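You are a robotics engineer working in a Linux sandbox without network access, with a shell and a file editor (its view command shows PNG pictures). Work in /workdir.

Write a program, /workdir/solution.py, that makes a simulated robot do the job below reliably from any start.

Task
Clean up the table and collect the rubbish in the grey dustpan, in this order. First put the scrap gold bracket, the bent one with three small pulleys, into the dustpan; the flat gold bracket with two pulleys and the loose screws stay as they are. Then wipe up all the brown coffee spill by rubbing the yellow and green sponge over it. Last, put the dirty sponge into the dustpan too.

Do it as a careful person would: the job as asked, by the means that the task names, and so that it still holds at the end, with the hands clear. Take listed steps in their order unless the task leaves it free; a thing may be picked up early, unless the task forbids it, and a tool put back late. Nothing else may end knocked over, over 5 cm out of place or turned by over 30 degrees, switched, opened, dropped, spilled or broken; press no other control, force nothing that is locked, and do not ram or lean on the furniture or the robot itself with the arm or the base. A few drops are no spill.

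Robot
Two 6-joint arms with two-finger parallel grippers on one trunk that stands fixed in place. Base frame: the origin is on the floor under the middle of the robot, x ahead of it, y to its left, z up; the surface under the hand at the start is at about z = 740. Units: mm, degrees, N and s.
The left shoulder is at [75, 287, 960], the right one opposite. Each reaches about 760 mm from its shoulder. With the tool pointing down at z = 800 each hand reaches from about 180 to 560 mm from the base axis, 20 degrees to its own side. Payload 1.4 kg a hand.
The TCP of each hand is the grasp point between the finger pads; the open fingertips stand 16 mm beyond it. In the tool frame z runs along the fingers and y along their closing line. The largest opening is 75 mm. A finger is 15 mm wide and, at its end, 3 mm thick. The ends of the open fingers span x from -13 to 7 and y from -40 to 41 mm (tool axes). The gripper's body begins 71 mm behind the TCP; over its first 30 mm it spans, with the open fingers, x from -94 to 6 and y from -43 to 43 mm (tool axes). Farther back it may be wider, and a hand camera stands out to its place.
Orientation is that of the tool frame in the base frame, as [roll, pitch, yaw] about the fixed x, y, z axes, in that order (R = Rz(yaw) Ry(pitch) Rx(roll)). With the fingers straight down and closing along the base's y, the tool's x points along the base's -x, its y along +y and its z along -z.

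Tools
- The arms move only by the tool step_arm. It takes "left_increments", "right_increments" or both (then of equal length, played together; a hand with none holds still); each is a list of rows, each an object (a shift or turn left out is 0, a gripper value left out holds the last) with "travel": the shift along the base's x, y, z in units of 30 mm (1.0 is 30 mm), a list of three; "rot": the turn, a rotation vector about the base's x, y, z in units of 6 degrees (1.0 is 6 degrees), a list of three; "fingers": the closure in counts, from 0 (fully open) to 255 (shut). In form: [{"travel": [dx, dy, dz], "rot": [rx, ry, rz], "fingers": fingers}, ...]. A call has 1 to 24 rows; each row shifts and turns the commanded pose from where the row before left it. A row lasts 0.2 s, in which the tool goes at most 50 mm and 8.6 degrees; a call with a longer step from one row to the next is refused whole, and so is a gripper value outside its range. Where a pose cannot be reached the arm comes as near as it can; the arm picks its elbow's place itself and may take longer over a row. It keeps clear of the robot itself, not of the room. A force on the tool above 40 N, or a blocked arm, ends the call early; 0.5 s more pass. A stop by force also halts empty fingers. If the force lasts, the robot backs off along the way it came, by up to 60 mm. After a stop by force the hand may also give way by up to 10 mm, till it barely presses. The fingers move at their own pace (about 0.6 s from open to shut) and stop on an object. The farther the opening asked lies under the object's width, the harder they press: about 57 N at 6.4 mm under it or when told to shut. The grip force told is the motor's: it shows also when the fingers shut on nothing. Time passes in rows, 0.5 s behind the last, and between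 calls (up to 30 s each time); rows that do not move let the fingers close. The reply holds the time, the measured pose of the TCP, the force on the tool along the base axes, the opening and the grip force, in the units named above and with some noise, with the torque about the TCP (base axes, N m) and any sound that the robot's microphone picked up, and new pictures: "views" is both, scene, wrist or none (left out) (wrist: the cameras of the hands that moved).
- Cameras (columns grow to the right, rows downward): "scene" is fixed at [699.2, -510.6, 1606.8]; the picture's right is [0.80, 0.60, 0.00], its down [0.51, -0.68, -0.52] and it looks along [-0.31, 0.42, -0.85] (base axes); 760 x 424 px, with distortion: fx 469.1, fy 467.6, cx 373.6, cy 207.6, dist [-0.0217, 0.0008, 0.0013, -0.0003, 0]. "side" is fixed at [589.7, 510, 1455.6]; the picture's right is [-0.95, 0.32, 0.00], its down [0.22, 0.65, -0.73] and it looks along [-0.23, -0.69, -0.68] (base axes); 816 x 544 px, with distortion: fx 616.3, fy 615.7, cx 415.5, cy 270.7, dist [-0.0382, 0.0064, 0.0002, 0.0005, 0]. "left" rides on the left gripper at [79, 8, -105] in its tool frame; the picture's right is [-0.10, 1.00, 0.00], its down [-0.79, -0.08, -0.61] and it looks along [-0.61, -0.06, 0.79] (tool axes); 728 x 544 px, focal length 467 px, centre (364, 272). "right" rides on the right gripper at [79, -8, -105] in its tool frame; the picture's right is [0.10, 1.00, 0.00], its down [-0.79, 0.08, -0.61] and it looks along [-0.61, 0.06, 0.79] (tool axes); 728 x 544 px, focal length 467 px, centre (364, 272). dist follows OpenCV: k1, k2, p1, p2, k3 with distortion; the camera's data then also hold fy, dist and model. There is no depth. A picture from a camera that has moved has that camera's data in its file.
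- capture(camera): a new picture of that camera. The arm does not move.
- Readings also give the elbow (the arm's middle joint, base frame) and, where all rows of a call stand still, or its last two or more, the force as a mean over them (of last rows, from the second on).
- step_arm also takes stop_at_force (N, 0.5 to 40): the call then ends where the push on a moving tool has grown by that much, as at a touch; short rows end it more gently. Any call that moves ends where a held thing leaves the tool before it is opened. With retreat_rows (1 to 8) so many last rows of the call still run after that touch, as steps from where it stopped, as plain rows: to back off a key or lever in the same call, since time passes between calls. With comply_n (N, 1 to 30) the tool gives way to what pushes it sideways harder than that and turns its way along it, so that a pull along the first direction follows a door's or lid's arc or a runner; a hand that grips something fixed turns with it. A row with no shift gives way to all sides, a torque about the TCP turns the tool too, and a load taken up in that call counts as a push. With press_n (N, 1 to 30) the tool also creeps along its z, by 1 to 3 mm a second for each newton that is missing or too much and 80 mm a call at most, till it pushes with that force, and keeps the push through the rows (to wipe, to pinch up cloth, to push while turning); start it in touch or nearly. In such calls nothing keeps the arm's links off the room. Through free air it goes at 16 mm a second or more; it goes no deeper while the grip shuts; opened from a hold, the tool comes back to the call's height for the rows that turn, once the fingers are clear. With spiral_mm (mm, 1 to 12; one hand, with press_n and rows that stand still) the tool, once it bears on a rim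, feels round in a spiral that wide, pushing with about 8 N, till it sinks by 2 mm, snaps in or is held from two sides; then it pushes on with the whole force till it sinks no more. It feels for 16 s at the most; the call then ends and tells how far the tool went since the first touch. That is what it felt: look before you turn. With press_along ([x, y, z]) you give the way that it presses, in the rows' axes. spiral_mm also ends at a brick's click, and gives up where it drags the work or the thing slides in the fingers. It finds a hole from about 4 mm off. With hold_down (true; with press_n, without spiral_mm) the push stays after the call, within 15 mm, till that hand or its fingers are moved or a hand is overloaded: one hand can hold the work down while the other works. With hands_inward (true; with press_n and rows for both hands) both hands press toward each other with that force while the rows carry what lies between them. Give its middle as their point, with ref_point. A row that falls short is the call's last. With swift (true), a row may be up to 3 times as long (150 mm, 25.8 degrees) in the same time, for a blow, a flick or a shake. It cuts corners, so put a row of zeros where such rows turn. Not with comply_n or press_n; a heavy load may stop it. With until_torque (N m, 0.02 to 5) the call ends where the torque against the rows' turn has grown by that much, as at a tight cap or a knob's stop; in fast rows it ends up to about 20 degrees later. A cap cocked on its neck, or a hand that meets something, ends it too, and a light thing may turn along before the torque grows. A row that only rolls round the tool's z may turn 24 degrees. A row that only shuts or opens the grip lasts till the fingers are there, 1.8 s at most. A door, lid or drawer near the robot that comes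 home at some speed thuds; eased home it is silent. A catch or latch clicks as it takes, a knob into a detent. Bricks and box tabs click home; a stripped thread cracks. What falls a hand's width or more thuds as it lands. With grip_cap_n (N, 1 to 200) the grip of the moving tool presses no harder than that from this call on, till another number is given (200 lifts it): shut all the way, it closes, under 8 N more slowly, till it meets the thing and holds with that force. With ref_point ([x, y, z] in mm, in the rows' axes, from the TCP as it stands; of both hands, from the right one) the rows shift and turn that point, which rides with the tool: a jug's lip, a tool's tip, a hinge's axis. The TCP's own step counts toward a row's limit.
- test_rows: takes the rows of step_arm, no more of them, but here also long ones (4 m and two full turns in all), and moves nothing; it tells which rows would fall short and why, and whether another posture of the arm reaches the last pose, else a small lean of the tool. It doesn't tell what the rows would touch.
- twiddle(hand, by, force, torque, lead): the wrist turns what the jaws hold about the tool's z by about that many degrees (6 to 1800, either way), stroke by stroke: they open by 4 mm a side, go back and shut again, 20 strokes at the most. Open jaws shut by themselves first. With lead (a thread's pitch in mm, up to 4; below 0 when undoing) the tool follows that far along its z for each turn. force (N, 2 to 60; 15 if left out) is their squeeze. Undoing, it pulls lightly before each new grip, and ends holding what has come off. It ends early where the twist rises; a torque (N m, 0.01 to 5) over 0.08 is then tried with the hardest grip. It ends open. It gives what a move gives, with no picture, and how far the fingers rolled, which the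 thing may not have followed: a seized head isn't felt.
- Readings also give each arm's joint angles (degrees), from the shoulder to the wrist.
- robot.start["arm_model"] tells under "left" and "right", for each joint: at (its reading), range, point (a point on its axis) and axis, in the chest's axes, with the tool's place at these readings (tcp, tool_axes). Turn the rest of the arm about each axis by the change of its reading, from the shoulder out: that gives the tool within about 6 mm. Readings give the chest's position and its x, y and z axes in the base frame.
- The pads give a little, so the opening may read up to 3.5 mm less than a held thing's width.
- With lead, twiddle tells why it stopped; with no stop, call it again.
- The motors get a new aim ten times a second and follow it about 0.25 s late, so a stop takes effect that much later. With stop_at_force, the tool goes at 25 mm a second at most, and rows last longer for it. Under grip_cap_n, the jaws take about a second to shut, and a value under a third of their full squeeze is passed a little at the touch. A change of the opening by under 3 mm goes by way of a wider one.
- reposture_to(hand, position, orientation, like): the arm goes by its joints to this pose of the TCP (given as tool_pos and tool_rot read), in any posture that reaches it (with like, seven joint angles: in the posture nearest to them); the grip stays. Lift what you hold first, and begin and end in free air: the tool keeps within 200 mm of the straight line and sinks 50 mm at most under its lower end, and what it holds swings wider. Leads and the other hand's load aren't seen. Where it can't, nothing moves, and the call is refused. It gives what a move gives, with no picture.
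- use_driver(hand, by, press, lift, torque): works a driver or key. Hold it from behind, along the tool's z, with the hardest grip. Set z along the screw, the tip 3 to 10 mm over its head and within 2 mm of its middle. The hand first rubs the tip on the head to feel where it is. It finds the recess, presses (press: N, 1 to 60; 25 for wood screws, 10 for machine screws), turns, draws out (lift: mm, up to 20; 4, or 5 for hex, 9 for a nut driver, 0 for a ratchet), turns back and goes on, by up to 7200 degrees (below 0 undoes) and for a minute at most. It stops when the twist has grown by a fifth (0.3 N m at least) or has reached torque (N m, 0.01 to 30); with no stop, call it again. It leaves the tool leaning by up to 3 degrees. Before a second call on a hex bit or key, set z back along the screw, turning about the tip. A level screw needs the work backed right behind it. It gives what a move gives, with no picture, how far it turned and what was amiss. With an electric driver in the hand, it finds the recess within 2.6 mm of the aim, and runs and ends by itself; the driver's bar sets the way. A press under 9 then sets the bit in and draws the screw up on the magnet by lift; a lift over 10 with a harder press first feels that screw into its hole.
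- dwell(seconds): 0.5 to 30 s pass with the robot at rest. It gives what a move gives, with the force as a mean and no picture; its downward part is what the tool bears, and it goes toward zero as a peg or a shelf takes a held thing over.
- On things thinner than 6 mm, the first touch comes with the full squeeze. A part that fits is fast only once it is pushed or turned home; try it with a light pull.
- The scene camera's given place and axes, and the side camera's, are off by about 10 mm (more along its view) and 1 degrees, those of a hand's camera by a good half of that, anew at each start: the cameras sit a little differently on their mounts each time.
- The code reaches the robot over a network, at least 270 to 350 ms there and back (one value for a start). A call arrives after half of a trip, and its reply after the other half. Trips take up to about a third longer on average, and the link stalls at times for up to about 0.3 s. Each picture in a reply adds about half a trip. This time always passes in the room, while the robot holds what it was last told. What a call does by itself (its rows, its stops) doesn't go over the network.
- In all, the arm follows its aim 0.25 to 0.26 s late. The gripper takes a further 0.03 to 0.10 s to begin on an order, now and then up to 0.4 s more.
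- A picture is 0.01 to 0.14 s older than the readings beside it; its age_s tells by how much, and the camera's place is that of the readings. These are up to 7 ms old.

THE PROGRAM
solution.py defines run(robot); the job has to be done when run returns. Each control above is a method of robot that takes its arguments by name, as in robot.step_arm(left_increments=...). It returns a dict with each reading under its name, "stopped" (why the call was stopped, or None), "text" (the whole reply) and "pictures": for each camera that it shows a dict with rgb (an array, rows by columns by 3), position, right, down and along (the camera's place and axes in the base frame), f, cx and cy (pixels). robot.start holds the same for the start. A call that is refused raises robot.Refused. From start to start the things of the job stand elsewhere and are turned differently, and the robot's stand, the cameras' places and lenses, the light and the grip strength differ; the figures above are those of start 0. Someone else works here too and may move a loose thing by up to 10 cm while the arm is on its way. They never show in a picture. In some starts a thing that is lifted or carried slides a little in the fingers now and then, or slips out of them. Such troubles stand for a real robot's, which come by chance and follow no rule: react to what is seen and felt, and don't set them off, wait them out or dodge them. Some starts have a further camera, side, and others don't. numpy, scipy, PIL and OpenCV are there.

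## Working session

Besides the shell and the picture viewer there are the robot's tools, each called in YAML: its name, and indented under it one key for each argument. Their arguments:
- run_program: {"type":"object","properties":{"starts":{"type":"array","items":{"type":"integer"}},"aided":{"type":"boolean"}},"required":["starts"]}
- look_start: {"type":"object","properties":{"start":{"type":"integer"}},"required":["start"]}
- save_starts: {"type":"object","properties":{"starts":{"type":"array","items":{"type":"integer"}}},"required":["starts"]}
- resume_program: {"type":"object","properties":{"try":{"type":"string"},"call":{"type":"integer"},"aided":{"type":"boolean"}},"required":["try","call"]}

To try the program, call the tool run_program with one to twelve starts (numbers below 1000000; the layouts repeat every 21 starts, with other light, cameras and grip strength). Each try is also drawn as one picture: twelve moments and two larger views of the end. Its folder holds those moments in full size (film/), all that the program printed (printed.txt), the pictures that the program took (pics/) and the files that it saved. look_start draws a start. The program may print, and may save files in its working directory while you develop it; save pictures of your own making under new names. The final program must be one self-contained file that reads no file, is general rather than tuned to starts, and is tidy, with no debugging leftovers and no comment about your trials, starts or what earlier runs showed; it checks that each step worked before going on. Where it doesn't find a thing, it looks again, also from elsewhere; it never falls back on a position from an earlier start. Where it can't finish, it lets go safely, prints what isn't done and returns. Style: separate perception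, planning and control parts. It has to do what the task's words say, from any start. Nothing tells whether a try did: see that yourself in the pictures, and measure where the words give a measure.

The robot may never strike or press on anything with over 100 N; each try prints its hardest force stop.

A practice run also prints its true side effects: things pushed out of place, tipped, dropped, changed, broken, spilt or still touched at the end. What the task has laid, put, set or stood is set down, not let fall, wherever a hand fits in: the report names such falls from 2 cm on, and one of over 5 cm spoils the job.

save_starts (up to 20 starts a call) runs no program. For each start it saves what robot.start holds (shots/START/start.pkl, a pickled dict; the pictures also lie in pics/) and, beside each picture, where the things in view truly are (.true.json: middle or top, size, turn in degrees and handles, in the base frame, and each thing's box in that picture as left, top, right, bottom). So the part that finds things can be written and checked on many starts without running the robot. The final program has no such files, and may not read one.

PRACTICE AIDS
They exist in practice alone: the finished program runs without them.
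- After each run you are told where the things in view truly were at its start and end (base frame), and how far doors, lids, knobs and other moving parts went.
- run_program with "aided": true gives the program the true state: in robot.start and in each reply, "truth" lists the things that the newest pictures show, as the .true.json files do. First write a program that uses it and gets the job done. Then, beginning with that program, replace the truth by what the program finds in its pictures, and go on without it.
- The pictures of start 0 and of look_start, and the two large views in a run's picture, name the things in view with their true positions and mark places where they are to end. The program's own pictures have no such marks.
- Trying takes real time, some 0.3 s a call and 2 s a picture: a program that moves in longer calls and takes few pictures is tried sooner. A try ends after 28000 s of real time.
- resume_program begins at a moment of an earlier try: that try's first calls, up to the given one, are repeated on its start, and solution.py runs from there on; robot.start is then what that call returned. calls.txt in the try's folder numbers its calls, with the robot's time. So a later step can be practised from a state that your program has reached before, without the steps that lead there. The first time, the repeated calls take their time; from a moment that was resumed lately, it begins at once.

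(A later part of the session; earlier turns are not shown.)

```bash
cd /workdir/dev; sed -n 62,300p p3.py
```

```text
        cube = combinations(*[[-45, 45]] * 3) @ frame.T
        return ([self.pose.to_base(part) for part in hand_parts(self.opening)]
                + [np.vstack([joint + cube for joint in link]) for link in links])

    def _shot(self):
        pictures = self.reply.get("pictures") or self.robot.capture(camera=self.side)["pictures"]
        return Shot(pictures[self.side], self.reading, self.opening)

    def _settle(self):
        """Makes the pose that is read the commanded one, as is needed after a call that fell short."""
        self.command = self.reading
        with suppress(self.robot.Refused):
            self.reply = self.robot.reposture_to(
                hand=self.side, position=self.read("tool_pos").tolist(),
                orientation=self.read("tool_rot").tolist(), like=self.read("joint angles").tolist())

    def _send(self, rows, **options):
        """Plays rows and tells whether all of them were carried out."""
        try:
            self.reply = self.robot.step_arm(**{f"{self.side}_increments": rows}, **options)
            stopped = self.reply["stopped"]
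        except self.robot.Refused as refusal:
            stopped = str(refusal)
        trace(self, rows, options)  #D
        if not stopped and "out of reach" not in self.reply["text"]:
            return True
        self._settle()
        # The robot reports a loss also when a thing merely settles between the fingers.
        if stopped and ("left the tool" not in stopped or self.grasp and not self.feels_load()):
            raise Trouble(f"the {self.side} arm was stopped: {stopped}")
        return False

    def follow(self, poses, stride=35.0, opening=None):
        """Goes through the poses and tells whether it got to the last."""
        fingers = {} if opening is None else {"fingers": closure(opening)}
        steps = plan_rows(self.command, [self.eye.as_read(pose) for pose in poses], stride)
        for first in range(0, len(steps), ROWS_PER_CALL):
            rows = []
            for step in steps[first:first + ROWS_PER_CALL]:
                shift, rotation = self.command.way_to(step)
                rows.append({"travel": (shift / 30).tolist(), "rot": (rotation / 6).tolist(),
                             **fingers})
                self.command = step
            if not self._send(rows):
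                return False
        return True

    def nudge(self, shift, stride=12.0):
        return self.follow([self.aim.shifted(shift)], stride)

    def set_fingers(self, opening):
        for _ in range(3):
            if self._send([{"fingers": closure(opening)}, {}, {}, {}], grip_cap_n=GRIP_FORCE):
                break

    def pinch(self, opening):
        """Closes the fingers gently from that opening, with their lower tip on the bench."""
        sink = -self.pose.tip_rise(PINCH_STEP)
        rows = [{"travel": (sink / 30).tolist(), "fingers": closure(width)}
                for width in np.arange(opening, 0, -PINCH_STEP)]
        self.command = self.command.shifted(len(rows) * sink)
        self._send(rows, grip_cap_n=PINCH_FORCE)

    def shoot(self):
        self._send([{}], views="wrist")
        return self._shot()

    def look(self):
        return self.eye.view(self.shoot())

    def travel(self, goal, terrain, opening=FULL_OPENING):
        """Goes to a pose, or to as near over it as is safe, and arrives there from above."""
        if self.grasp:
            body, opening = np.vstack([hand_points(self.opening), self.grasp.load()]), None
        else:
            body = hand_points(max(self.opening, opening))
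        for _ in range(3):
            if self.follow(plan_travel(self.reach, self.aim, goal, body, terrain), opening=opening):
                break
        if apart(self.pose.position, goal.position) > 30:
            raise Trouble(f"the {self.side} arm did not get where it was sent")

    def lower(self, goal, direction):
        """Feels its way down a line through the goal until the hand rests; gives its height over it."""
        slope, lost = direction / -direction[2], 0.0
        height = self.pose.position[2] - goal.position[2]
        for _ in range(30):
            step = np.clip(height / 3, 6, 15)
            astray = (goal.position - height * slope - self.pose.position) * (height > 10)
            onward = (np.clip(height, 0, step) * slope + 0.7 * astray) * LEVEL
            if not self.nudge(onward - step * UP, stride=8.0) and not self.grasp:
                raise Trouble(f"the {self.side} arm is at the end of its reach")
            before, height = height, self.pose.position[2] - goal.position[2]
            lost = lost + step - (before - height) if before - height < step / 2 else 0.0
            lag = self.pose.position[2] - self.aim.position[2]
            if lost > 7 and lag > np.interp(height, [8, 20], [11, 26]):
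                self.nudge((lost - 3) * UP)
                return height
            if height < -25:
                break
        raise Trouble(f"the {self.side} hand did not meet the bench")

    def rise(self, height):
        """Lifts the hand by a little, however much the joints stick."""
        z = self.pose.position[2] + height
        self.nudge((z - self.aim.position[2]) * UP)
        for _ in range(6):
            missing = z - self.pose.position[2]
            if missing < 1.5:
                break
            self.nudge(max(missing, 4.0) * UP)

    def withdraw(self, height=LIFT_HEIGHT):
        """Backs the open hand out along its fingers, or lifts what it holds straight up."""
        for _ in range(3):
            missing = TABLE_Z + height - self.pose.position[2]
            if missing < 5:
                break
            lag = max(self.pose.position[2] - self.aim.position[2], 0)
            freed = self.aim.shifted((lag + 8) * UP)
            way = [freed.shifted(rise * UP) if self.grasp else freed.drawn_back(rise)
                   for rise in np.linspace(0, missing, 4)]
            if self.follow([self.reach.drawn_in(pose) for pose in way], stride=14.0):
                break

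    def let_go(self):
        opening, self.grasp = self.grasp.grip.opening, None
        self.set_fingers(opening)
        self.withdraw()


def closure(opening):
    return int(round(255 * np.clip(1 - opening / FULL_OPENING, 0, 1)))


class Cleanup:
    """The job, step by step, with what is known of the bench."""

    def __init__(self, robot):
        self.robot = robot
        self.arms = [Arm(robot, side) for side in ("left", "right")]
        self.camera_shifts = {name: np.zeros(3) for name in ("side", "scene")
                              if name in robot.start["pictures"]}
        self.clutter = np.zeros(BENCH.shape, bool)
        self.pan = None
        self.spill = None
        self.things = {}
        self.failed_grasps = []
        self.wiping_passes = 0

    # ---- Looking and getting about

    def other(self, arm):
        return self.arms[1 - self.arms.index(arm)]

    def arm_near(self, place):
        return min(self.arms, key=lambda arm: apart(arm.reach.base, place))

    def terrain(self, without=None, with_handle=True, avoided=False):
        things = [thing for kind, thing in self.things.items() if kind is not without]
        return Terrain(self.pan, self.clutter | avoided, things, with_handle)

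    def rest(self, arm):
        pose = plan_rest(arm.reach)
        if np.linalg.norm(arm.pose.position - pose.position) > 30:
            arm.travel(pose, self.terrain())

    def send(self, arm, pose, opening=FULL_OPENING):
        if not self.other(arm).grasp:
            self.rest(self.other(arm))
        arm.travel(pose, self.terrain(), opening)

    def shoot(self, arm, place, distance, aside=0.0, rolls=(0,)):
        self.send(arm, plan_look(arm.reach, arm.eye.mount, place, distance, aside, rolls))
        return arm.shoot()

    def look_at(self, arm, place, distance=250.0):
        return arm.eye.view(self.shoot(arm, place, distance, rolls=(0, -45, 45, -80, 80)))

    def fixed_view(self, name):
        picture = self.robot.capture(camera=name)["pictures"][name]
        view = View(picture, self.camera_shifts[name] + picture["position"], picture_axes(picture))
        view.hide([part for arm in self.arms for part in arm.parts()], 2)
        return view

    def fixed_views(self):
        return map(self.fixed_view, self.camera_shifts)

    def clear_views(self):
        """The fixed cameras' views with both arms out of the way."""
        for arm in self.arms:
            self.rest(arm)
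        return list(self.fixed_views())

    def searching_views(self):
        """Ever more laborious looks: by the fixed cameras, then by the hands from many places."""
        yield from self.fixed_views()
        yield from self.clear_views()
        for arm in self.arms[::-1]:
            for x, share in ((420, 0.1), (420, 1.0), (600, 1.2), (620, 0.3)):
                if not arm.grasp:
                    yield self.look_at(arm, np.array([x, share * arm.reach.base[1], TABLE_Z]), 420)

    def search(self, find):
        return (found for view in self.searching_views() for found in find(view))

    def recognise(self, kind, view, lenience=0.0):
        return [thing for thing in kind.find(view) if thing.size[1] > kind.least_width - lenience]

    def map_clutter(self, view, thing):
        parts = [*self.pan.parts(margin=15), widened(self.spill.outline, 20),
                 replace(thing, size=np.add(thing.size, [6, 4, 0])).points()]
        clutter, seen = find_clutter(view, parts)
        near = seen & (apart(BENCH.xy, view.origin) < 1.7 * (view.origin[2] - TABLE_Z))
        self.clutter[near] = clutter[near]

    def note_pan(self, views):
        """Takes the dustpan's place from these views; what lies in it goes along."""
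        for pan in find_dustpans(*views):
            before, self.pan = self.pan, pan
            for thing in self.things.values():
                if before.holds(thing.centre):
                    thing.centre = self.pan.to_base(before.to_own(thing.centre))
        check("pan", self.pan)  #D

    def pan_is_in_place(self):
        """Tells whether the dustpan is seen where it stood; if not, it is looked for anew."""
        if any(PanMatcher(view).confirms(self.pan) for view in self.fixed_views()):
            return True
        print("PAN DOUBT"); note("PAN DOUBT")  #D
        self.note_pan(self.clear_views())
        return False

    def align_fixed_cameras(self):
        """Makes them agree on the spill's place; one that does not see it is used no more."""
        centres = zip(self.camera_shifts, [follow_spill(view, self.spill) for view in self.clear_views()])
        shifts = {name: self.camera_shifts[name] + self.spill.centre - centre
                  for name, centre in centres if centre is not None}
        self.camera_shifts = shifts or self.camera_shifts
```

```bash
cd /workdir/dev; cat p2.py; cat v.py
```

```text
# --------------------------------------------------------------------------------------------------
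# Planning
# --------------------------------------------------------------------------------------------------

def pads_on_middle(thing, poses, _opening):
    """Moves poses, without lifting them, to grip a thing's middle; gives them with their costs."""
    poses = poses.shifted((thing.centre - poses.position - poses.rotation @ PAD_MIDDLE) * LEVEL)
    return poses.shifted(poses.centring_shift(thing.centre)), 200 * poses.rotation[:, 2, 1] ** 2


def pads_on_tube(bracket, poses, opening):
    """Moves poses to grip as much of the bracket's tube as they can clear of its pulleys."""
    tube, _, *others = bracket.parts()
    end, outward = tube[4:].mean(axis=0), heading(bracket.yaw)
    rise = poses.tip_rise(opening - TUBE_WIDTH)
    poses = poses.shifted((end - poses.position) * LEVEL - rise)
    for _ in range(5):
        fouling = poses.pad_depth(np.vstack(others)).max(axis=1) + PULLEY_CLEARANCE
        poses = poses.shifted(np.outer(fouling, outward))
        poses = poses.shifted(poses.centring_shift(end))
    unit = combinations(np.linspace(0, 1, 20), [0, 1], np.linspace(0, 1, 10))
    walls = tube[0] + unit @ (tube[[4, 2, 1]] - tube[0])
    held = np.mean(poses.pad_depth(walls - PULLEY_CLEARANCE * outward) > 0, axis=1)
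    return poses.shifted(rise), 0.2 / (held + 0.02) ** 3


@dataclass(frozen=True)
class Grip:
    """A family of ways to set the fingers round a thing."""

    place_pads: Callable
    skews: range      # angles between the thing's length and the finger pads
    slants: range     # slopes of the closing line
    pitches: range    # leans of the fingers about the closing line
    opening: float    # of the fingers before they close
    tolerance: float  # of their place along the pads
    cost: float = 0.0


@dataclass(frozen=True)
class Kind:
    """How one kind of thing is recognised, gripped and laid in the dustpan."""

    name: str
    find: Callable
    least_width: float  # of its outline
    tip_height: float   # of the fingertips over the table while they grip
    squeeze: float      # the opening asked while it is held, as a share of its width
    pan_places: tuple   # offsets from the dustpan's middle line
    grips: tuple


BRACKET = Kind(
    "bracket", find_brackets, BENT_WIDTH, tip_height=0.0, squeeze=0.0, pan_places=(-56, 56),
    grips=(Grip(pads_on_tube, range(1), range(-35, 36, 7), range(-12, 43, 6),
                opening=40.0, tolerance=3.5),
           Grip(pads_on_middle, range(-36, 37, 12), range(-16, 17, 8), range(-10, 46, 5),
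                opening=56.0, tolerance=6.0, cost=6.0),
           Grip(pads_on_middle, range(-90, 90, 10), range(-16, 17, 8), range(0, 49, 12),
                opening=FULL_OPENING, tolerance=6.0, cost=45.0)))
SPONGE = Kind(
    "sponge", find_sponges, 0.0, tip_height=7.0, squeeze=0.56, pan_places=(-40, -20, 0, 20, 40),
    grips=(Grip(pads_on_middle, range(1), range(-8, 9, 4), range(-6, 31, 6),
                opening=FULL_OPENING, tolerance=10.0),))


class Reach:
    """The postures of one arm: azimuth, then pitch, swing and roll of the wrist."""

    def __init__(self, base):
        self.base = base

    @staticmethod
    def rotation(azimuth, pitch=0.0, swing=0.0, roll=0.0):
        angles = np.stack(np.broadcast_arrays(azimuth, -pitch, swing, roll), axis=-1)
        return turn("ZYX", angles[..., :3]) @ turn("XYZ", angles[..., 1:] * UP) @ FINGERS_DOWN

    def azimuth(self, point):
        return bearing(point - self.base)

    def posture(self, pose):
        azimuth = self.azimuth(pose.position + pose.rotation @ WRIST)
        frame = self.rotation(azimuth) @ FINGERS_DOWN
        wrist = np.swapaxes(frame, -1, -2) @ pose.rotation @ FINGERS_DOWN
        pitch, swing, roll = Rotation.from_matrix(wrist).as_euler("YXZ", degrees=True).T
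        return np.array([azimuth, -pitch, swing, roll])

    def slack(self, pose):
        """About how many mm are left before the arm is stretched or a joint is at its stop."""
        azimuth, pitch, swing, roll = self.posture(pose)
        wrist = pose.position + pose.rotation @ WRIST
        out = apart(wrist, self.base) - SHOULDER_OFFSET - WRIST_LINK * np.sin(np.radians(pitch))
        up = wrist[..., 2] - self.base[2] + WRIST_LINK * np.cos(np.radians(pitch))
        span = np.hypot(out, up)
        cosine = (span ** 2 + FOREARM ** 2 - UPPER_ARM ** 2) / (2 * span * FOREARM)
        forearm = np.degrees(np.arctan2(up, out) - np.arccos(np.clip(cosine, -1, 1)))
        angles = [69 - np.abs(azimuth), 87 - np.abs(76.2 + forearm - pitch), 75 - np.abs(swing),
                  116 - np.abs(roll)]
        return np.min([510 - span, out - 120, 3 * np.min(angles, axis=0)], axis=0)

    def strain(self, *poses):
        """The cost of working at these poses; infinite where one is out of reach."""
        slack = np.min([self.slack(pose) for pose in poses], axis=0)
        return np.where(slack < 2, np.inf, np.maximum(30 - slack, 0) ** 2 / 25)

    def drawn_in(self, pose):
        """The pose, moved toward the shoulder if it is out of reach."""
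        inward = -heading(self.posture(pose)[0])
        options = (pose.shifted(distance * inward) for distance in range(0, 100, 4))
        return next((option for option in options if self.slack(option) > 0), pose)


class Terrain:
    """How high the things on the bench reach, with sloping margins round them."""

    def __init__(self, pan, clutter, things=(), with_handle=True):
        points = BENCH.points()
        heights = np.where(clutter, CLUTTER_HEIGHT, 0.0)
        if pan is None:
            heights[:] = PAN_HANDLE_TOP
        else:
            walls = pan.heights(points, with_handle)
            heights = np.where(grown(walls > 0, 3), walls, heights)
        for thing in things:
            heights = np.maximum(heights, thing.size[2] * (thing.inside(points) > 0))
        heights = cv2.dilate(np.float32(heights), disc(1))
        for step in range(10):
            neighbours = disc(1) if step % 2 else np.ones((3, 3), np.uint8)
            heights = np.maximum(heights, cv2.dilate(heights, neighbours) - 2 * BENCH.cell)
        self.heights = heights

    def depth(self, pose, body, least=0.0):
        """How deep points of the tool dip into the terrain, which is taken as at least so high."""
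        points = pose.to_base(body)
        heights = np.maximum(BENCH.sample(self.heights, points), least)
        return np.max(TABLE_Z + heights - points[..., 2], axis=-1)


@dataclass
class Grasp:
    """A pose of the hand round a thing that rests on the bench."""

    kind: Kind
    grip: Grip
    thing: Thing
    pose: Pose
    cost: float = 0.0

    @property
    def squeezed(self):
        return self.kind.squeeze * self.thing.size[1]

    def load(self):
        return self.pose.to_tool(self.thing.points(5))

    def poses_for(self, centres, yaws):
        """The hand's poses when the thing is stood at these places with these directions."""
        turns = turn("XYZ", np.multiply.outer(yaws - self.thing.yaw, UP))
        return self.pose.turned(turns, self.thing.centre).shifted((centres - self.thing.centre) * LEVEL)

    def moved(self, centre, yaw, cost=0.0):
        thing = replace(self.thing, centre=at_height(centre, self.thing.centre[2]), yaw=yaw)
        return replace(self, thing=thing, pose=self.poses_for(centre, yaw), cost=cost)


def visiting_strain(reach, pose):
    """The cost of coming down to a pose, touching the bench there and leaving again."""
    return reach.strain(pose.shifted(-15 * UP), pose.shifted(25 * UP), pose.drawn_back(70))


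def plan_grasps(reach, kind, thing, terrain, failures=()):
    """The grasps that an arm can reach, from the cheapest on; those like a failed one cost more."""
    line_of_sight = np.outer(np.linspace(0.3, 0.9, 7), CAMERA)
    grasps = []
    for grip in kind.grips:
        offset, flip, slant, pitch = combinations(grip.skews, [0, 180], grip.slants, grip.pitches).T
        angles = np.column_stack([thing.yaw + offset + flip, slant, -pitch])
        poses = Pose(np.zeros_like(angles), turn("ZXY", angles) @ FINGERS_DOWN)
        body = hand_points(grip.opening)
        poses.position[:, 2] = TABLE_Z + kind.tip_height - poses.to_base(body)[..., 2].min(axis=1)
        poses, costs = grip.place_pads(thing, poses, grip.opening)
        costs += grip.cost + 0.008 * (pitch - 6) ** 2 + 0.015 * slant ** 2 + 0.25 * np.abs(offset)
        costs += np.maximum(terrain.depth(poses, body) + kind.tip_height, 0)
        costs += 0.3 * np.maximum(terrain.depth(poses, line_of_sight), 0)
        costs += visiting_strain(reach, poses)
        for failed in failures:
            alike = np.linalg.norm(poses.rotation - failed.pose.rotation, axis=(1, 2)) < 0.3
            costs += (failed.grip == grip) * (3.0 + 4.0 * alike)
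        grasps += [Grasp(kind, grip, thing, poses[index], costs[index])
                   for index in np.flatnonzero(np.isfinite(costs))]
    return sorted(grasps, key=lambda grasp: grasp.cost)


def plan_set_downs(reach, grasp, places, terrain):
    """The ways to stand a held thing at one of the places, from the cheapest on."""
    index, yaws = combinations(range(len(places)), range(-180, 180, 15)).T
    centres = places[np.int32(index)]
    poses = grasp.poses_for(centres, grasp.thing.yaw + yaws)
    body = np.vstack([hand_points(grasp.grip.opening), grasp.load()])
    costs = visiting_strain(reach, poses) + 0.01 * np.abs(reach.posture(poses)[3])
    strays = [(0 * UP, 1.0)] + [(14 * heading(yaw), 0.3) for yaw in range(0, 360, 90)]
    for stray, weight in strays:
        costs += weight * np.maximum(terrain.depth(poses.shifted(stray), body) - PAN_FLOOR, 0)
    return [grasp.moved(centres[index], grasp.thing.yaw + yaws[index], costs[index])
            for index in np.argsort(costs)[:60] if np.isfinite(costs[index])]


def pan_places(pan, kind):
    return pan.to_base(combinations([38, 28, 46], kind.pan_places, [0]))


def free_places(terrain, near):
    """The roomiest places on the bench round a place, on the robot's side of it."""
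    places = near + combinations(range(-90, 1, 30), range(-150, 151, 25), [0])
    room = np.array([radius * heading(yaw) for radius in (25, 55) for yaw in range(0, 360, 20)])
    crowding = BENCH.sample(terrain.heights, places[:, None] + room).max(axis=1)
    return places[np.argsort(crowding + 0.05 * apart(places, near))[:8]]


def kept_off(places, body, obstacle, side, gap):
    """The places, moved to one side as far as a body round them needs to clear an obstacle."""
    limit = np.max(obstacle @ side) + gap - np.min(body @ side)
    return places + np.multiply.outer(np.maximum(limit - places @ side, 0), side)


def plan_zigzags(grasp, yaw, spill, pan, gap):
    """For each side of the dustpan's handle: a hub, a place to come down at, and the stroke ends.

    The sponge fits under the handle, but it cannot be lowered or lifted there.
    """
    axes = turn("Z", yaw)
    low, high = np.min(spill.dirt @ axes, axis=0), np.max(spill.dirt @ axes, axis=0)
    span = np.maximum((high - low - grasp.thing.size) / 2 + WIPE_OVERLAP, [12, 25, 0])
    zigzag = ((low + high) / 2 + combinations([-1, 0, 1], [-1, 1], [0]) * span) @ axes.T
    pose, handle = grasp.poses_for(np.zeros(3), yaw), pan.parts()[1]
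    hand = pose.to_base(hand_points(grasp.squeezed))
    hand = hand[hand[:, 2] < TABLE_Z + PAN_HANDLE_TOP + 12]
    loaded = np.vstack([hand, pose.to_base(grasp.load())])
    # Brushed from the side the handle swings a little; pushed on its end it would shift the pan.
    for side, way_in in ((0, 0), (180, 180), (90, 180), (270, 180)):
        places = kept_off(np.vstack([spill.centre, zigzag]), hand, handle, heading(pan.yaw + side),
                          max(gap, 4) if side == way_in else gap)
        if apart(places[0], spill.centre) < SPONGE_SIZE[0]:
            entry = kept_off(places[0], loaded, handle, heading(pan.yaw + way_in), 30)
            yield np.insert(places, 1, entry, axis=0)


@dataclass
class Wipe:
    entry: Pose
    stroke_ends: Pose
    cost: float


def plan_wipe(reach, grasp, yaw, zigzag, dirt, ground):
    """Draws a zigzag in toward its hub until it is in reach and clear of what lies on the bench."""
    hub, ends = zigzag[0], zigzag[1:]
    options = hub + np.multiply.outer(np.linspace(0, 1, 9), ends - hub)
    poses = grasp.poses_for(options.reshape(-1, 3), np.full(options.size // 3, yaw))
    strains = reach.strain(poses.shifted(-WIPE_DEPTH * UP)).reshape(options.shape[:2])
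    depths = np.maximum(ground.depth(poses, hand_points(grasp.squeezed)),
                        ground.depth(poses, grasp.load()) - 1).reshape(strains.shape)
    free = np.logical_and.accumulate(np.isfinite(strains) & (depths <= 0))
    if not free[-1, 0]:
        return None
    chosen = free.sum(axis=0) - 1, np.arange(len(ends))
    overlap = np.max([Thing(end, yaw, grasp.thing.size).inside(dirt)
                      for end in options[chosen][1:]], axis=0)
    missed = np.clip(WIPE_OVERLAP - overlap, 0, 2 * WIPE_OVERLAP)
    poses = grasp.poses_for(options[chosen], np.full(len(ends), yaw))
    roll = np.abs(reach.posture(poses)[3]).mean()
    cost = missed.max() + 5 * missed.mean() + strains[chosen].max() + 0.02 * roll
    return Wipe(poses[0], poses[1:], cost)


def plan_wipes(reach, grasp, spill, pan, gap, ground):
    """Zigzags that carry the sponge out over what is left of a spill, from the cheapest on."""
    yaws = grasp.thing.yaw + np.arange(-180, 180, 15)
    slacks = reach.slack(grasp.poses_for(spill.centre, yaws))
    wipes = [plan_wipe(reach, grasp, yaw, zigzag, spill.dirt, ground)
             for yaw in yaws[slacks > -20] for zigzag in plan_zigzags(grasp, yaw, spill, pan, gap)]
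    return sorted(filter(None, wipes), key=lambda wipe: wipe.cost)


def choose_grasp(grasps, plan_uses):
    """The grasp that is cheapest together with the best use that can be made of it."""
    best = None
    for grasp in grasps[:40]:
        if best is not None and grasp.cost > best.cost - 1:
            break
        for use in plan_uses(grasp)[:1]:
            if best is None or grasp.cost + use.cost < best.cost:
                best = replace(grasp, cost=grasp.cost + use.cost)
    return best


def plan_look(reach, mount, target, distance, aside=0.0, rolls=(0,)):
    """The steepest pose from which the hand's camera sees a place beyond the fingertips."""
    sight = turn("Y", -22 + 14 * abs(aside)) @ UP + [0, aside, 0]
    pitch, roll, farther = combinations(range(-20, 56, 5), rolls, [0, 40, 80, 140, 220, 320]).T
    rotations = reach.rotation(reach.azimuth(target), pitch, -15 * np.sin(np.radians(roll)), roll)
    offsets = mount + np.outer(distance + farther, sight)
    poses = Pose(target - np.einsum("nij,nj->ni", rotations, offsets), rotations)
    slopes = np.degrees(np.arccos(-(rotations @ sight)[:, 2] / np.linalg.norm(sight)))
    too_low = poses.position[:, 2] < TABLE_Z + 90
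    costs = slopes + 0.15 * (farther + np.abs(roll)) + 10 * np.maximum(10 - reach.slack(poses), 0)
    return poses[np.argmin(costs + 500 * too_low)]


def plan_rest(reach):
    position = reach.base + [230, 0.1 * reach.base[1], 20]
    return Pose(position, reach.rotation(reach.azimuth(position)))


def plan_travel(reach, start, goal, body, terrain):
    """Poses along the straight way to a goal, raised where the terrain requires it."""
    first, last = reach.posture(start), reach.posture(goal)
    count = 2 + int(max(apart(start.position, goal.position) / 20, np.abs(last - first).max() / 7))
    poses = Pose(np.linspace(start.position, goal.position, count),
                 reach.rotation(*np.linspace(first, last, count).T))
    lifts = np.maximum(terrain.depth(poses, body, CLUTTER_HEIGHT) + TRAVEL_CLEARANCE, 0)
    poses = poses.shifted(np.outer(maximum_filter1d(lifts, 5), UP))
    return [reach.drawn_in(poses[index]) for index in range(count)]


def plan_rows(start, poses, stride):
    """Cuts a way into poses that lie no more than one row apart."""
    steps = []
    for pose in poses:
        shift, rotation = start.way_to(pose)
        count = 1 + int(max(np.linalg.norm(shift) / stride, np.linalg.norm(rotation) / 8))
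        steps += [Pose(start.position + share * shift, turn_by(share * rotation) @ start.rotation)
                  for share in np.arange(1, count + 1) / count]
        start = pose
    return steps


import numpy as np
def tr(r): print(r['right_tool_pos'],r['right_width'],r['stopped'] or '',*[(t['name'][:2],[int(x) for x in t['centre']],t.get('top_z')) for t in r.get('truth',[]) if t['name'] in('snapped dial cord','three pulley bracket')])
def run(robot):
    def go(rows,**k): tr(robot.step_arm(right_increments=rows,views="both",**k))
    #BODY
```

```bash
cd /workdir; ls; ls runs 2>/dev/null | tail -30; ls -d */032* 2>/dev/null; cat dev/mm.py dev/nt.sh dev/tr.sh dev/bs.sh
```

```text
__pycache__
dev
pics
runs
shots
solution.py
start0
024_start57
024_start59
024_start61
025_start59
025_start63
025_start64
025_start65
025_start66
025_start67
025_start68
026_start67
027_start67
028_start67
029_start66
029_start67
029_start69
029_start70
029_start71
029_start72
029_start73
029_start74
030_start67
031_start67
032_start25
032_start29
032_start4
032_start46
032_start67
032_start8
033_start46
runs/032_start25
runs/032_start29
runs/032_start4
runs/032_start46
runs/032_start67
runs/032_start8
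import sys,glob,cv2,os
from mont import mont
fs=[f for p in sys.argv[3:] for f in sorted(glob.glob('/workdir/runs/'+p))]
mont([cv2.resize(cv2.imread(f)[...,::-1],(728,544) if 'plan' not in f else None,fx=728/928,fy=728/928) for f in fs],int(sys.argv[1]),'/workdir/dev/pics/a.png',float(sys.argv[2]),[f.split('_start')[1][:-4] for f in fs])
#!/bin/bash
# nt.sh RUN [pattern] : notes with call numbers
sed 's/array(//g; s/)//g; s/  */ /g; s/\[ /[/g; s/ \]/]/g; s/\.\([], ]\)/\1/g; s/,//g' /workdir/runs/$1/trace.txt | awk '$1!="#"{n=$1} $1=="#"{$1=n; print}' | grep -v ' pan \[\| resync\| tips\| mount\| stroke ' | grep -E "${2:-.}" | sed 's/check //; s/\[94 64 32\] //' | cut -c1-${3:-150}
#!/bin/bash
# tr.sh RUN from to : call lines
sed 's/ hand out of reach, approached as far as the arm can/ OOR/; s/array(//g; s/  */ /g; s/\[ /[/g; s/ \]/]/g' /workdir/runs/$1/trace.txt | awk -v a=$2 -v b=$3 '$1!="#"{n=$1} n>=a && n<=b' | grep -v '^# pan\|^# resync' | cut -c1-${4:-170}
#!/bin/bash
for r in $(cd /workdir/runs; ls -d $1); do echo == $r; /workdir/dev/nt.sh $r "${2:-plan|touch|held|TROUBLE|set down|miss|offset}" 230 | sed 's/ at \[[^]]*\]//; s/(\[.*True//; s/(\[.*False//; s/the right arm was stopped: stopped in//; s/; the commanded.*//; s/ thing yaw [-0-9.]*//; s/ None//; s/bracket //' | tr '\n' '|'; echo; done
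```

```bash
cd /workdir; ls runs/032_start46 runs/032_start46/pics | head -80; dev/bs.sh '032*'; dev/bs.sh '02[01]_start{4,25,46,29,8}'
```

```text
runs/032_start46:
calls.txt
d001_bracket_examine.jpg
d002_plan.jpg
d003_bracket_servo.jpg
d004_bracket_servo.jpg
d005_bracket_held.jpg
d006_plan.jpg
d007_bracket_held.jpg
d008_bracket_examine.jpg
film
film.png
log.pkl
pics
printed.txt
solution.py
trace.txt

runs/032_start46/pics:
000_left.json
000_left.png
000_right.json
000_right.png
000_scene.json
000_scene.png
000_side.json
000_side.png
001_side.json
001_side.png
002_side.json
002_side.png
006_left.json
006_left.png
008_left.json
008_left.png
011_left.json
011_left.png
014_left.json
014_left.png
018_right.json
018_right.png
021_right.json
021_right.png
023_right.json
023_right.png
026_right.json
026_right.png
029_side.json
029_side.png
030_scene.json
030_scene.png
031_side.json
031_side.png
032_scene.json
032_scene.png
033_side.json
033_side.png
036_right.json
036_right.png
037_side.json
037_side.png
038_scene.json
038_scene.png
041_right.json
041_right.png
052_right.json
052_right.png
060_right.json
060_right.png
064_right.json
064_right.png
065_side.json
065_side.png
081_side.json
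081_side.png
084_right.json
084_right.png
== 032_start25
29 plan right open 56.0 cost 40.86 posture [6.2 37.9 27.4 41.8] zxy [54.3 -8 -45] slack 23.49|34 offset [-6.1 4.7 -5.8] 1.25|42 touch 4.0 -5.85|43 offset [-0.7 -1.5 -1.4] -0.04|43 miss [4.6 1.3 0]|47 held 0.25 w 27.5 in hand [0.1 0.2 12.9] thought [2.4 0 10.3]|47 plan right open 56.0 cost 3.47 posture [8.3 -7.8 -46.6 -88.5] zxy [-80.6 -8.9 -46.4] slack 82.62|50 held 0.19 w 27.5 in hand [-0.4 2.9 15] thought [2.4 0 10.3]|59 set down 4.95|
== 032_start29
29 plan right open 56.0 cost 44.89 posture [21.9 38.4 -26.7 -40.8] zxy [-25 8 -45] slack 16.48|33 offset [2 -5.9 -0.8] -0.95|42 touch 2.61 -0.84|43 offset [-3.4 2.7 -1.4] 0.61|43 miss [1.3 -4.7 0]|47 held 0.29 w 28.5 in hand [1.6 2.1 11.2] thought [6 0 3.9]|47 plan right open 56.0 cost 4.92 posture [-7.5 33.8 34.4 28] zxy [35 8.8 -46.1] slack 121.72|49 held 0.31 w 28.5 in hand [1.3 -1.2 8.6] thought [6 0 3.9]|60 set down 1.84|
== 032_start4
29 plan right open 56.0 cost 40.33 posture [7 34.7 26.4 56.7] zxy [66.2 -16 -40] slack 24.53|34 offset [-3.5 3.7 -5.9] -0.21|42 touch 3.66 -5.94|43 offset [-0.9 -1.5 -0.9] -0.11|43 miss [3.9 2 0]|48 held 0.18 w 5.6 in hand [-17.2 -9.7 33.7] thought [2.4 0 13.5]|48 plan right open 56.0 cost 1.69 posture [5.5 -16.9 -40.7 -89.7] zxy [-84.3 -17.1 -40.7] slack 78.9|51 held 0.16 w 5.6 in hand [-4.1 15.4 17.1] thought [2.4 0 13.5]|60 set down 4.53|
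== 032_start46
29 plan right open 56.0 cost 40.11 posture [7.4 35.2 25.6 55.5] zxy [65.4 -16 -40] slack 24.95|34 offset [-3.4 3.6 -5.1] 1.09|42 touch 3.57 -5.12|43 offset [-1.9 -3.3 -1.1] -0.26|43 miss [4.8 1.6 0]|48 held 0.15 w 5.3 in hand [-11.9 -0.9 27.1] thought [3.2 -0 13.5]|48 plan right open 56.0 cost 0.91 posture [5.4 -17.5 -40.7 -90.6] zxy [-85 -17.2 -40.8] slack 76.33|51 held 0.15 w 5.3 in hand [-3.2 4 20] thought [3.2 -0 13.5]|60 set down 3.56|
== 032_start67
29 plan right open 56.0 cost 40.9 posture [7.3 35 25.9 56] zxy [65.7 -16 -40] slack 24.74|34 offset [-4.8 4.3 -6.3] 0.52|42 touch 3.86 -6.29|43 offset [-0.8 -2.1 -1.1] 0.42|43 miss [4.3 0.1 0]|49 TROUBLE the fingers missed the bracket|52 plan right open 40.0 cost 55.37 posture [14.4 42.9 13 55.8] zxy [66 -28 -36] slack 26.68|57 offset [-3.8 2.9 -4.6] 1.53|66 touch 2.85 -4.58|67 offset [2.7 -3.2 -0.5] -9.44|67 miss [1.2 -3.4 0]|71 held 0.28 w 8.4 in hand [17.1 4.9 -6.1] thought [21.7 0 -3.7]|71 plan right open 40.0 cost 8.76 posture [3 -15.3 -44.2 -68.5] zxy [-69.4 -29.4 -37.4] slack 92.51|74 held 0.28 w 8.4 in hand [23.4 -14.6 3.8] thought [21.7 0 -3.7]|83 set down 4.73|
== 032_start8
29 plan right open 40.0 cost 47.48 posture [10.3 35.2 4.2 -75.6] zxy [-62.1 35 -6] slack 12.3|33 offset [4.3 1.8 -2.5] -0.09|41 touch 5.02 -2.46|42 offset [-4.4 3 -0.4] 0.17|42 miss [-4.1 -1.1 0]|45 offset [3.8 -1 -3.1] 0.03|54 touch 2.92 -0.86|55 offset [-3.4 0.8 -0.4] 0.21|55 miss [-0.3 0.7 0]|ls: cannot access '02[01]_start{4,25,46,29,8}': No such file or directory
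```

```bash
cd /workdir/dev; python mm.py 3 0.75 '032_start46/pics/036_right.png' '032_start46/pics/052_right.png' '032_start46/pics/060_right.png' '032_start29/pics/0[3-6]*_right.png'; ls ../runs/032_start29/pics | grep right.png
```

```text
000_right.png
018_right.png
021_right.png
023_right.png
026_right.png
036_right.png
041_right.png
053_right.png
058_right.png
061_right.png
082_right.png
```

View /workdir/dev/pics/a.png

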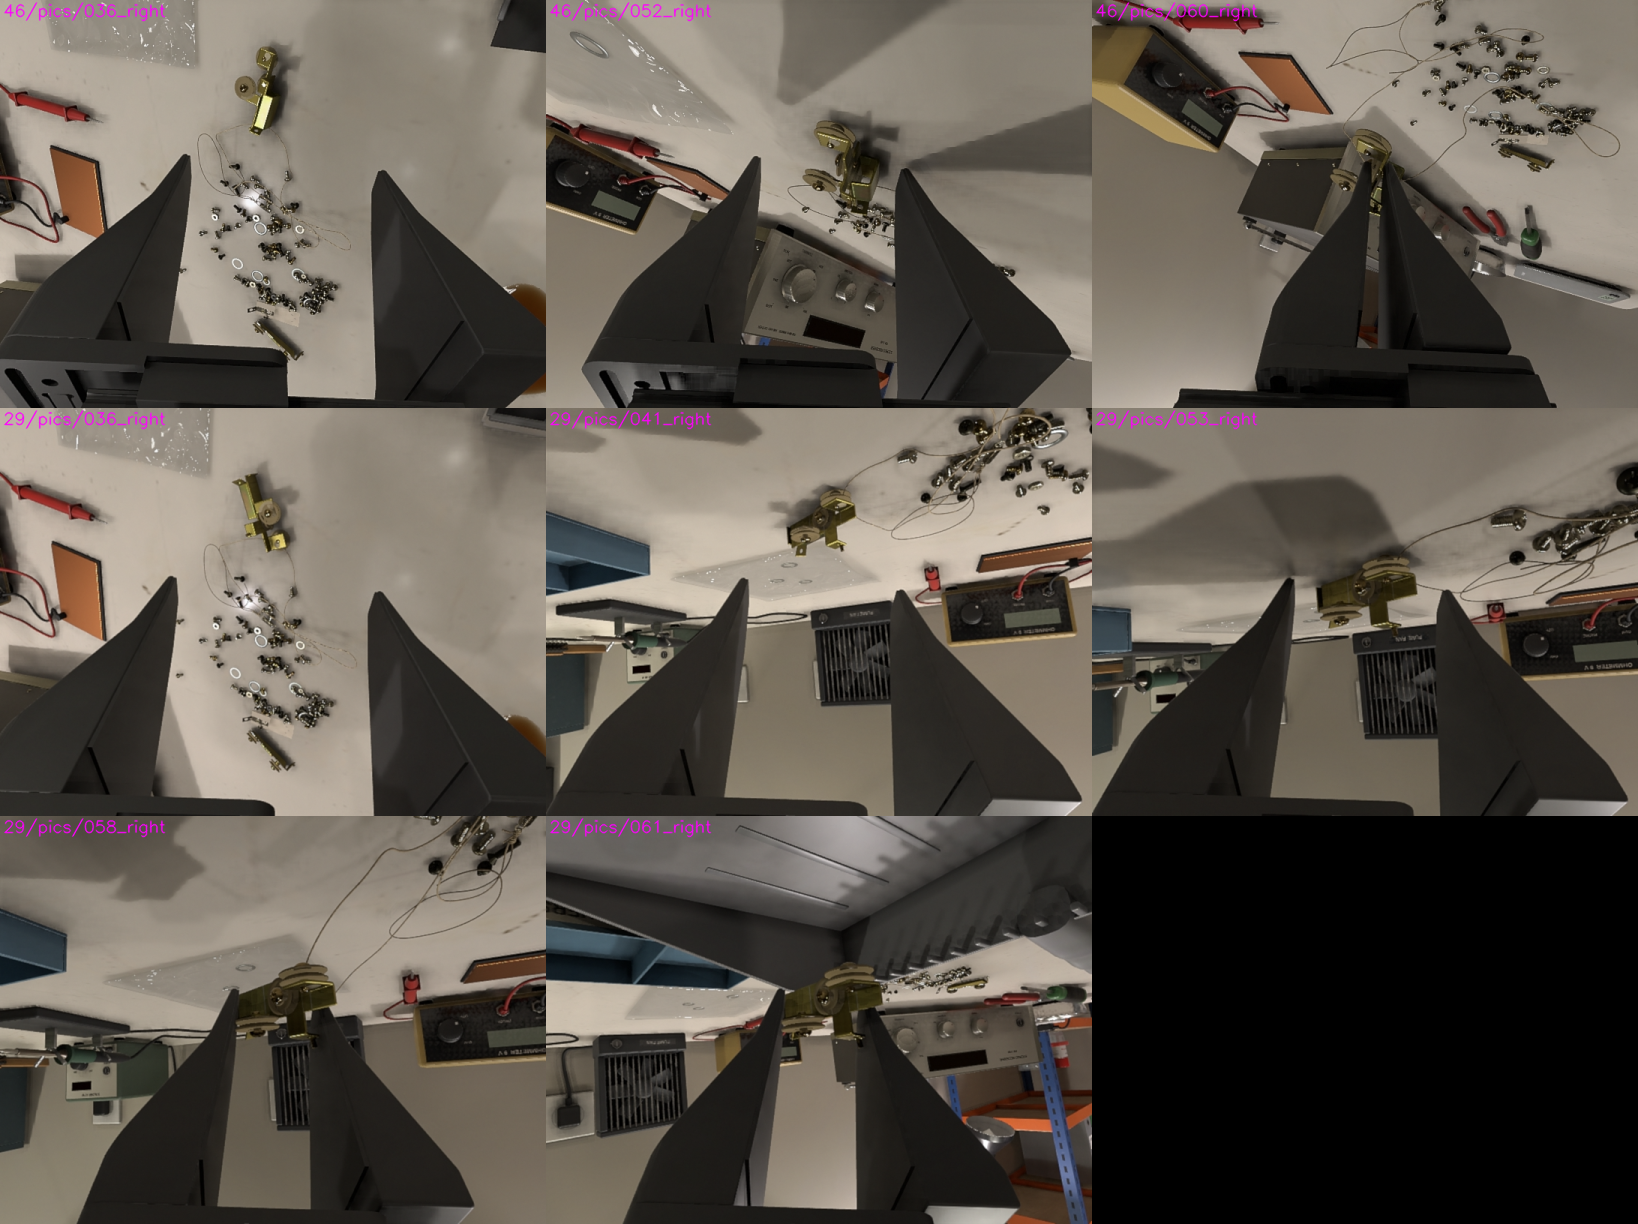

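```bash
cd /workdir/dev; cat > z.py <<'E'
import sys,cv2,numpy as np
out=[]
for a in sys.argv[2:]:
    f,x,y,r=a.split(':'); x,y,r=int(x),int(y),int(r)
    im=cv2.imread('/workdir/runs/'+f); im=cv2.copyMakeBorder(im,r,r,r,r,cv2.BORDER_CONSTANT)
    out.append(cv2.resize(im[y:y+2*r,x:x+2*r],(520,520),interpolation=cv2.INTER_CUBIC))
n=int(sys.argv[1])
while len(out)%n: out.append(out[0]*0)
cv2.imwrite('pics/a.png',np.vstack([np.hstack(out[i:i+n]) for i in range(0,len(out),n)]))
E
ls ../runs/032_start25/pics ../runs/032_start67/pics ../runs/032_start4/pics | grep -E 'right.png|:'; python z.py 3 032_start46/pics/036_right.png:345:165:50 032_start46/pics/041_right.png:385:160:70 032_start46/pics/052_right.png:400:240:70 032_start46/pics/060_right.png:380:220:90 032_start46/pics/064_right.png:380:220:200 032_start46/pics/084_right.png:364:150:120
```

```text
../runs/032_start25/pics:
000_right.png
018_right.png
021_right.png
023_right.png
026_right.png
036_right.png
041_right.png
052_right.png
058_right.png
062_right.png
081_right.png
../runs/032_start4/pics:
000_right.png
018_right.png
021_right.png
023_right.png
026_right.png
036_right.png
041_right.png
052_right.png
060_right.png
064_right.png
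084_right.png
../runs/032_start67/pics:
000_right.png
018_right.png
021_right.png
023_right.png
026_right.png
036_right.png
041_right.png
052_right.png
065_right.png
071_right.png
083_right.png
088_right.png
092_right.png
110_right.png
```

View /workdir/dev/pics/a.png

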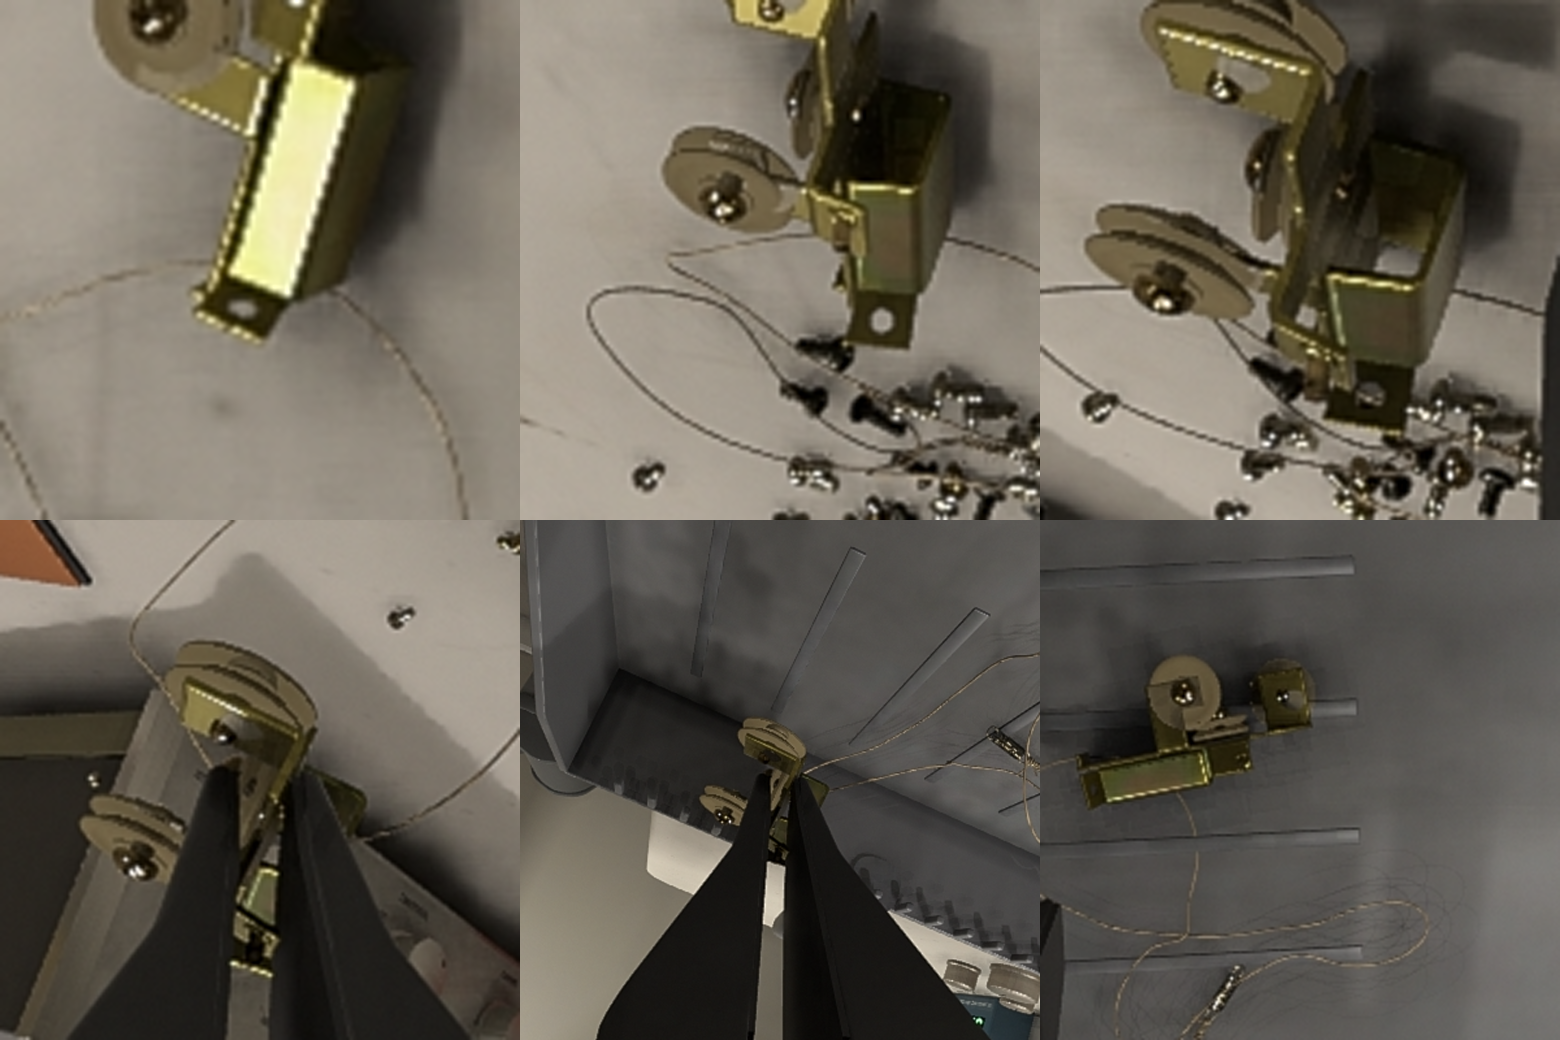

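```bash
cd /workdir/dev; ./tr.sh 032_start46 28 29 250; ./tr.sh 032_start46 43 48 250; ./tr.sh 032_start25 43 47 250;  ./tr.sh 029_start67 41 45 250; sed -n '44,50p' ../runs/032_start46/calls.txt | cut -c1-200
```

```text
28 r t 52.8 n 19 p [599.5 -157.8 859.4] e [-3.3 -1.1 3.6] [0.5 0.3 -0.5] f [-10.6 -6.1 -0.2] w 75.2 0.0 sl 25 
29 r t 53.8 n 1 p [600. -157.4 859.7] e [-2.8 -0.7 3.9] [0.5 0.2 -0.4] f [-6.4 -3.3 0.5] w 75.2 0.0 sl 25 
# check bracket examine ([674.7, -175.2, 753.5]), 77, [59.1, 33.8, 27.]), True) err [3.7 -8.2 0.5] yaw -18
# plan right bracket open 56.0 cost 40.11 at [669.5 -179. 764.7] posture [7.4 35.2 25.6 55.5] zxy [65.4 -16. -40.] thing yaw 77.36 slack 24.95
43 r t 71.5 n 1 p [666.4 -179.6 765.] e [2.9 -4.1 9.] [0.3 -1. -0.2] f [-5.7 -1.3 1.5] w 56.1 0.0 sl 31 
# check bracket servo ([670.3, -173.1, 751.8]), 78, [59.1, 33.8, 27.]), True) err [-0.7 -6.1 -1.2] yaw -17
# offset [-1.9 -3.3 -1.1] -0.26
# miss [4.8 1.6 0.]
44 r t 75.8 n 12 p [668.1 -176.2 763.8] e [4.6 -0.7 16.5] [0.3 -1.3 -0.2] f [1. -0.6 -0.7] w 20.7 0.0 sl 31 stopped in row 8 (right hand): the held thing left the tool; the commanded pose is now the measured one stopped in row 8 (right hand): the hel
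46 r t 79.3 n 4 p [668.7 -176.7 764.1] e [0.6 -0.5 0.3] [-0. -0.1 -0.] f [3.8 1.1 0.5] w 5.3 27.8 sl 31 
# crowded True
47 r t 82.7 n 13 p [666.2 -176.7 891.1] e [-1.9 -0.5 -15.8] [-0.2 1.1 0.] f [-1. -0.9 -3.1] w 5.3 27.8 sl 7 
48 r t 83.8 n 1 p [666.3 -177. 891.1] e [-1.8 -0.8 -15.8] [-0.2 1. -0.1] f [-0.5 0.2 -2.5] w 5.3 28.0 sl 7 
# check bracket held 0.15 w 5.3 None in hand [-11.9 -0.9 27.1] thought [3.2 -0. 13.5]
# plan right bracket open 56.0 cost 0.91 at [369.9 -343.1 765.2] posture [5.4 -17.5 -40.7 -90.6] zxy [-85. -17.2 -40.8] thing yaw -71.81 slack 76.33
43 r t 72.2 n 1 p [668. -177.5 761.6] e [3. -2.9 8.3] [0.2 -0.9 -0.1] f [-5.1 -0.8 2.1] w 56.2 0.1 sl 33 
# check bracket servo ([672.4, -165.1, 751.9]), 80, [59.4, 34.8, 27.]), True) err [1.4 1.9 -1.1] yaw -15
# offset [-0.7 -1.5 -1.4] -0.04
# miss [4.6 1.3 0.]
44 r t 77.2 n 12 p [669.4 -175.5 760.9] e [4.4 -0.9 12.1] [0.4 -1.3 0.1] f [0.3 -0.2 1.9] w 28.3 5.0 sl 32 
45 r t 79.0 n 4 p [670.1 -174.8 761.1] e [5.1 -0.2 12.3] [0.6 -1.6 0.2] f [2.3 -0.1 2.5] w 27.5 22.9 sl 32 
# crowded True
46 r t 82.6 n 14 p [662.8 -175.2 893.7] e [-2.2 -0.6 -13.1] [0.1 1.1 0.2] f [-4.8 -0.3 -3.2] w 27.5 22.6 sl 10 
47 r t 83.7 n 1 p [662.9 -175. 894.1] e [-2.1 -0.4 -12.7] [0.1 1. 0.1] f [-0.5 0. -1.8] w 27.5 21.8 sl 10 
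# check bracket held 0.25 w 27.5 None in hand [0.1 0.2 12.9] thought [2.4 0. 10.3]
# plan right bracket open 56.0 cost 3.47 at [371.9 -336.2 762.3] posture [8.3 -7.8 -46.6 -88.5] zxy [-80.6 -8.9 -46.4] thing yaw -55.49 slack 82.62
41 r t 73.2 n 1 p [667.8 -176.5 761.2] e [5.2 -5.5 5.7] [0.3 -1.1 -0.2] f [-3.2 -0.9 1.6] w 56.1 0.1 sl 51 
# check bracket servo ([686. , -166. , 751.4]), 80, [59.7, 34. , 27.]), True)
# offset [-1.2 -2.4 -1.9] 1.06
# miss [4.5 0.8 0.]
42 r t 77.7 n 12 p [667.4 -173.3 759.9] e [4.8 -2.3 8.9] [0.2 -1.1 -0.1] f [-1.4 0.4 2.5] w 27.5 5.3 sl 51 
43 r t 79.4 n 4 p [667.6 -173.3 759.9] e [5. -2.3 8.9] [0.2 -1.1 -0.1] f [-4.8 -0.8 2.2] w 26.8 25.5 sl 51 
44 r t 81.5 n 6 p [644.7 -190.6 802.6] e [-0.3 -1.4 -10.4] [-0.2 1. -0.5] f [7.9 1.3 -2.7] w 26.2 21.4 sl 66 
45 r t 82.7 n 1 p [644.7 -190.6 802.4] e [-0.3 -1.4 -10.6] [-0.2 1. -0.5] f [6.7 0.5 -1.8] w 26.2 21.6 sl 66 
# check bracket held 0.23 w 26.2 None
# plan right bracket open 56.0 cost 5.52 at [487.5 -338.1 761.1] posture [4.1 34.6 -33.2 -26.4] zxy [-36.6 -8.7 -45.8] thing yaw -10.03 slack 125.43
44 76.9 s reposture_to
45 79.3 s step_arm
46 82.7 s step_arm
47 83.8 s step_arm
48 89.8 s step_arm
49 92.0 s step_arm
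50 93.0 s step_arm
```

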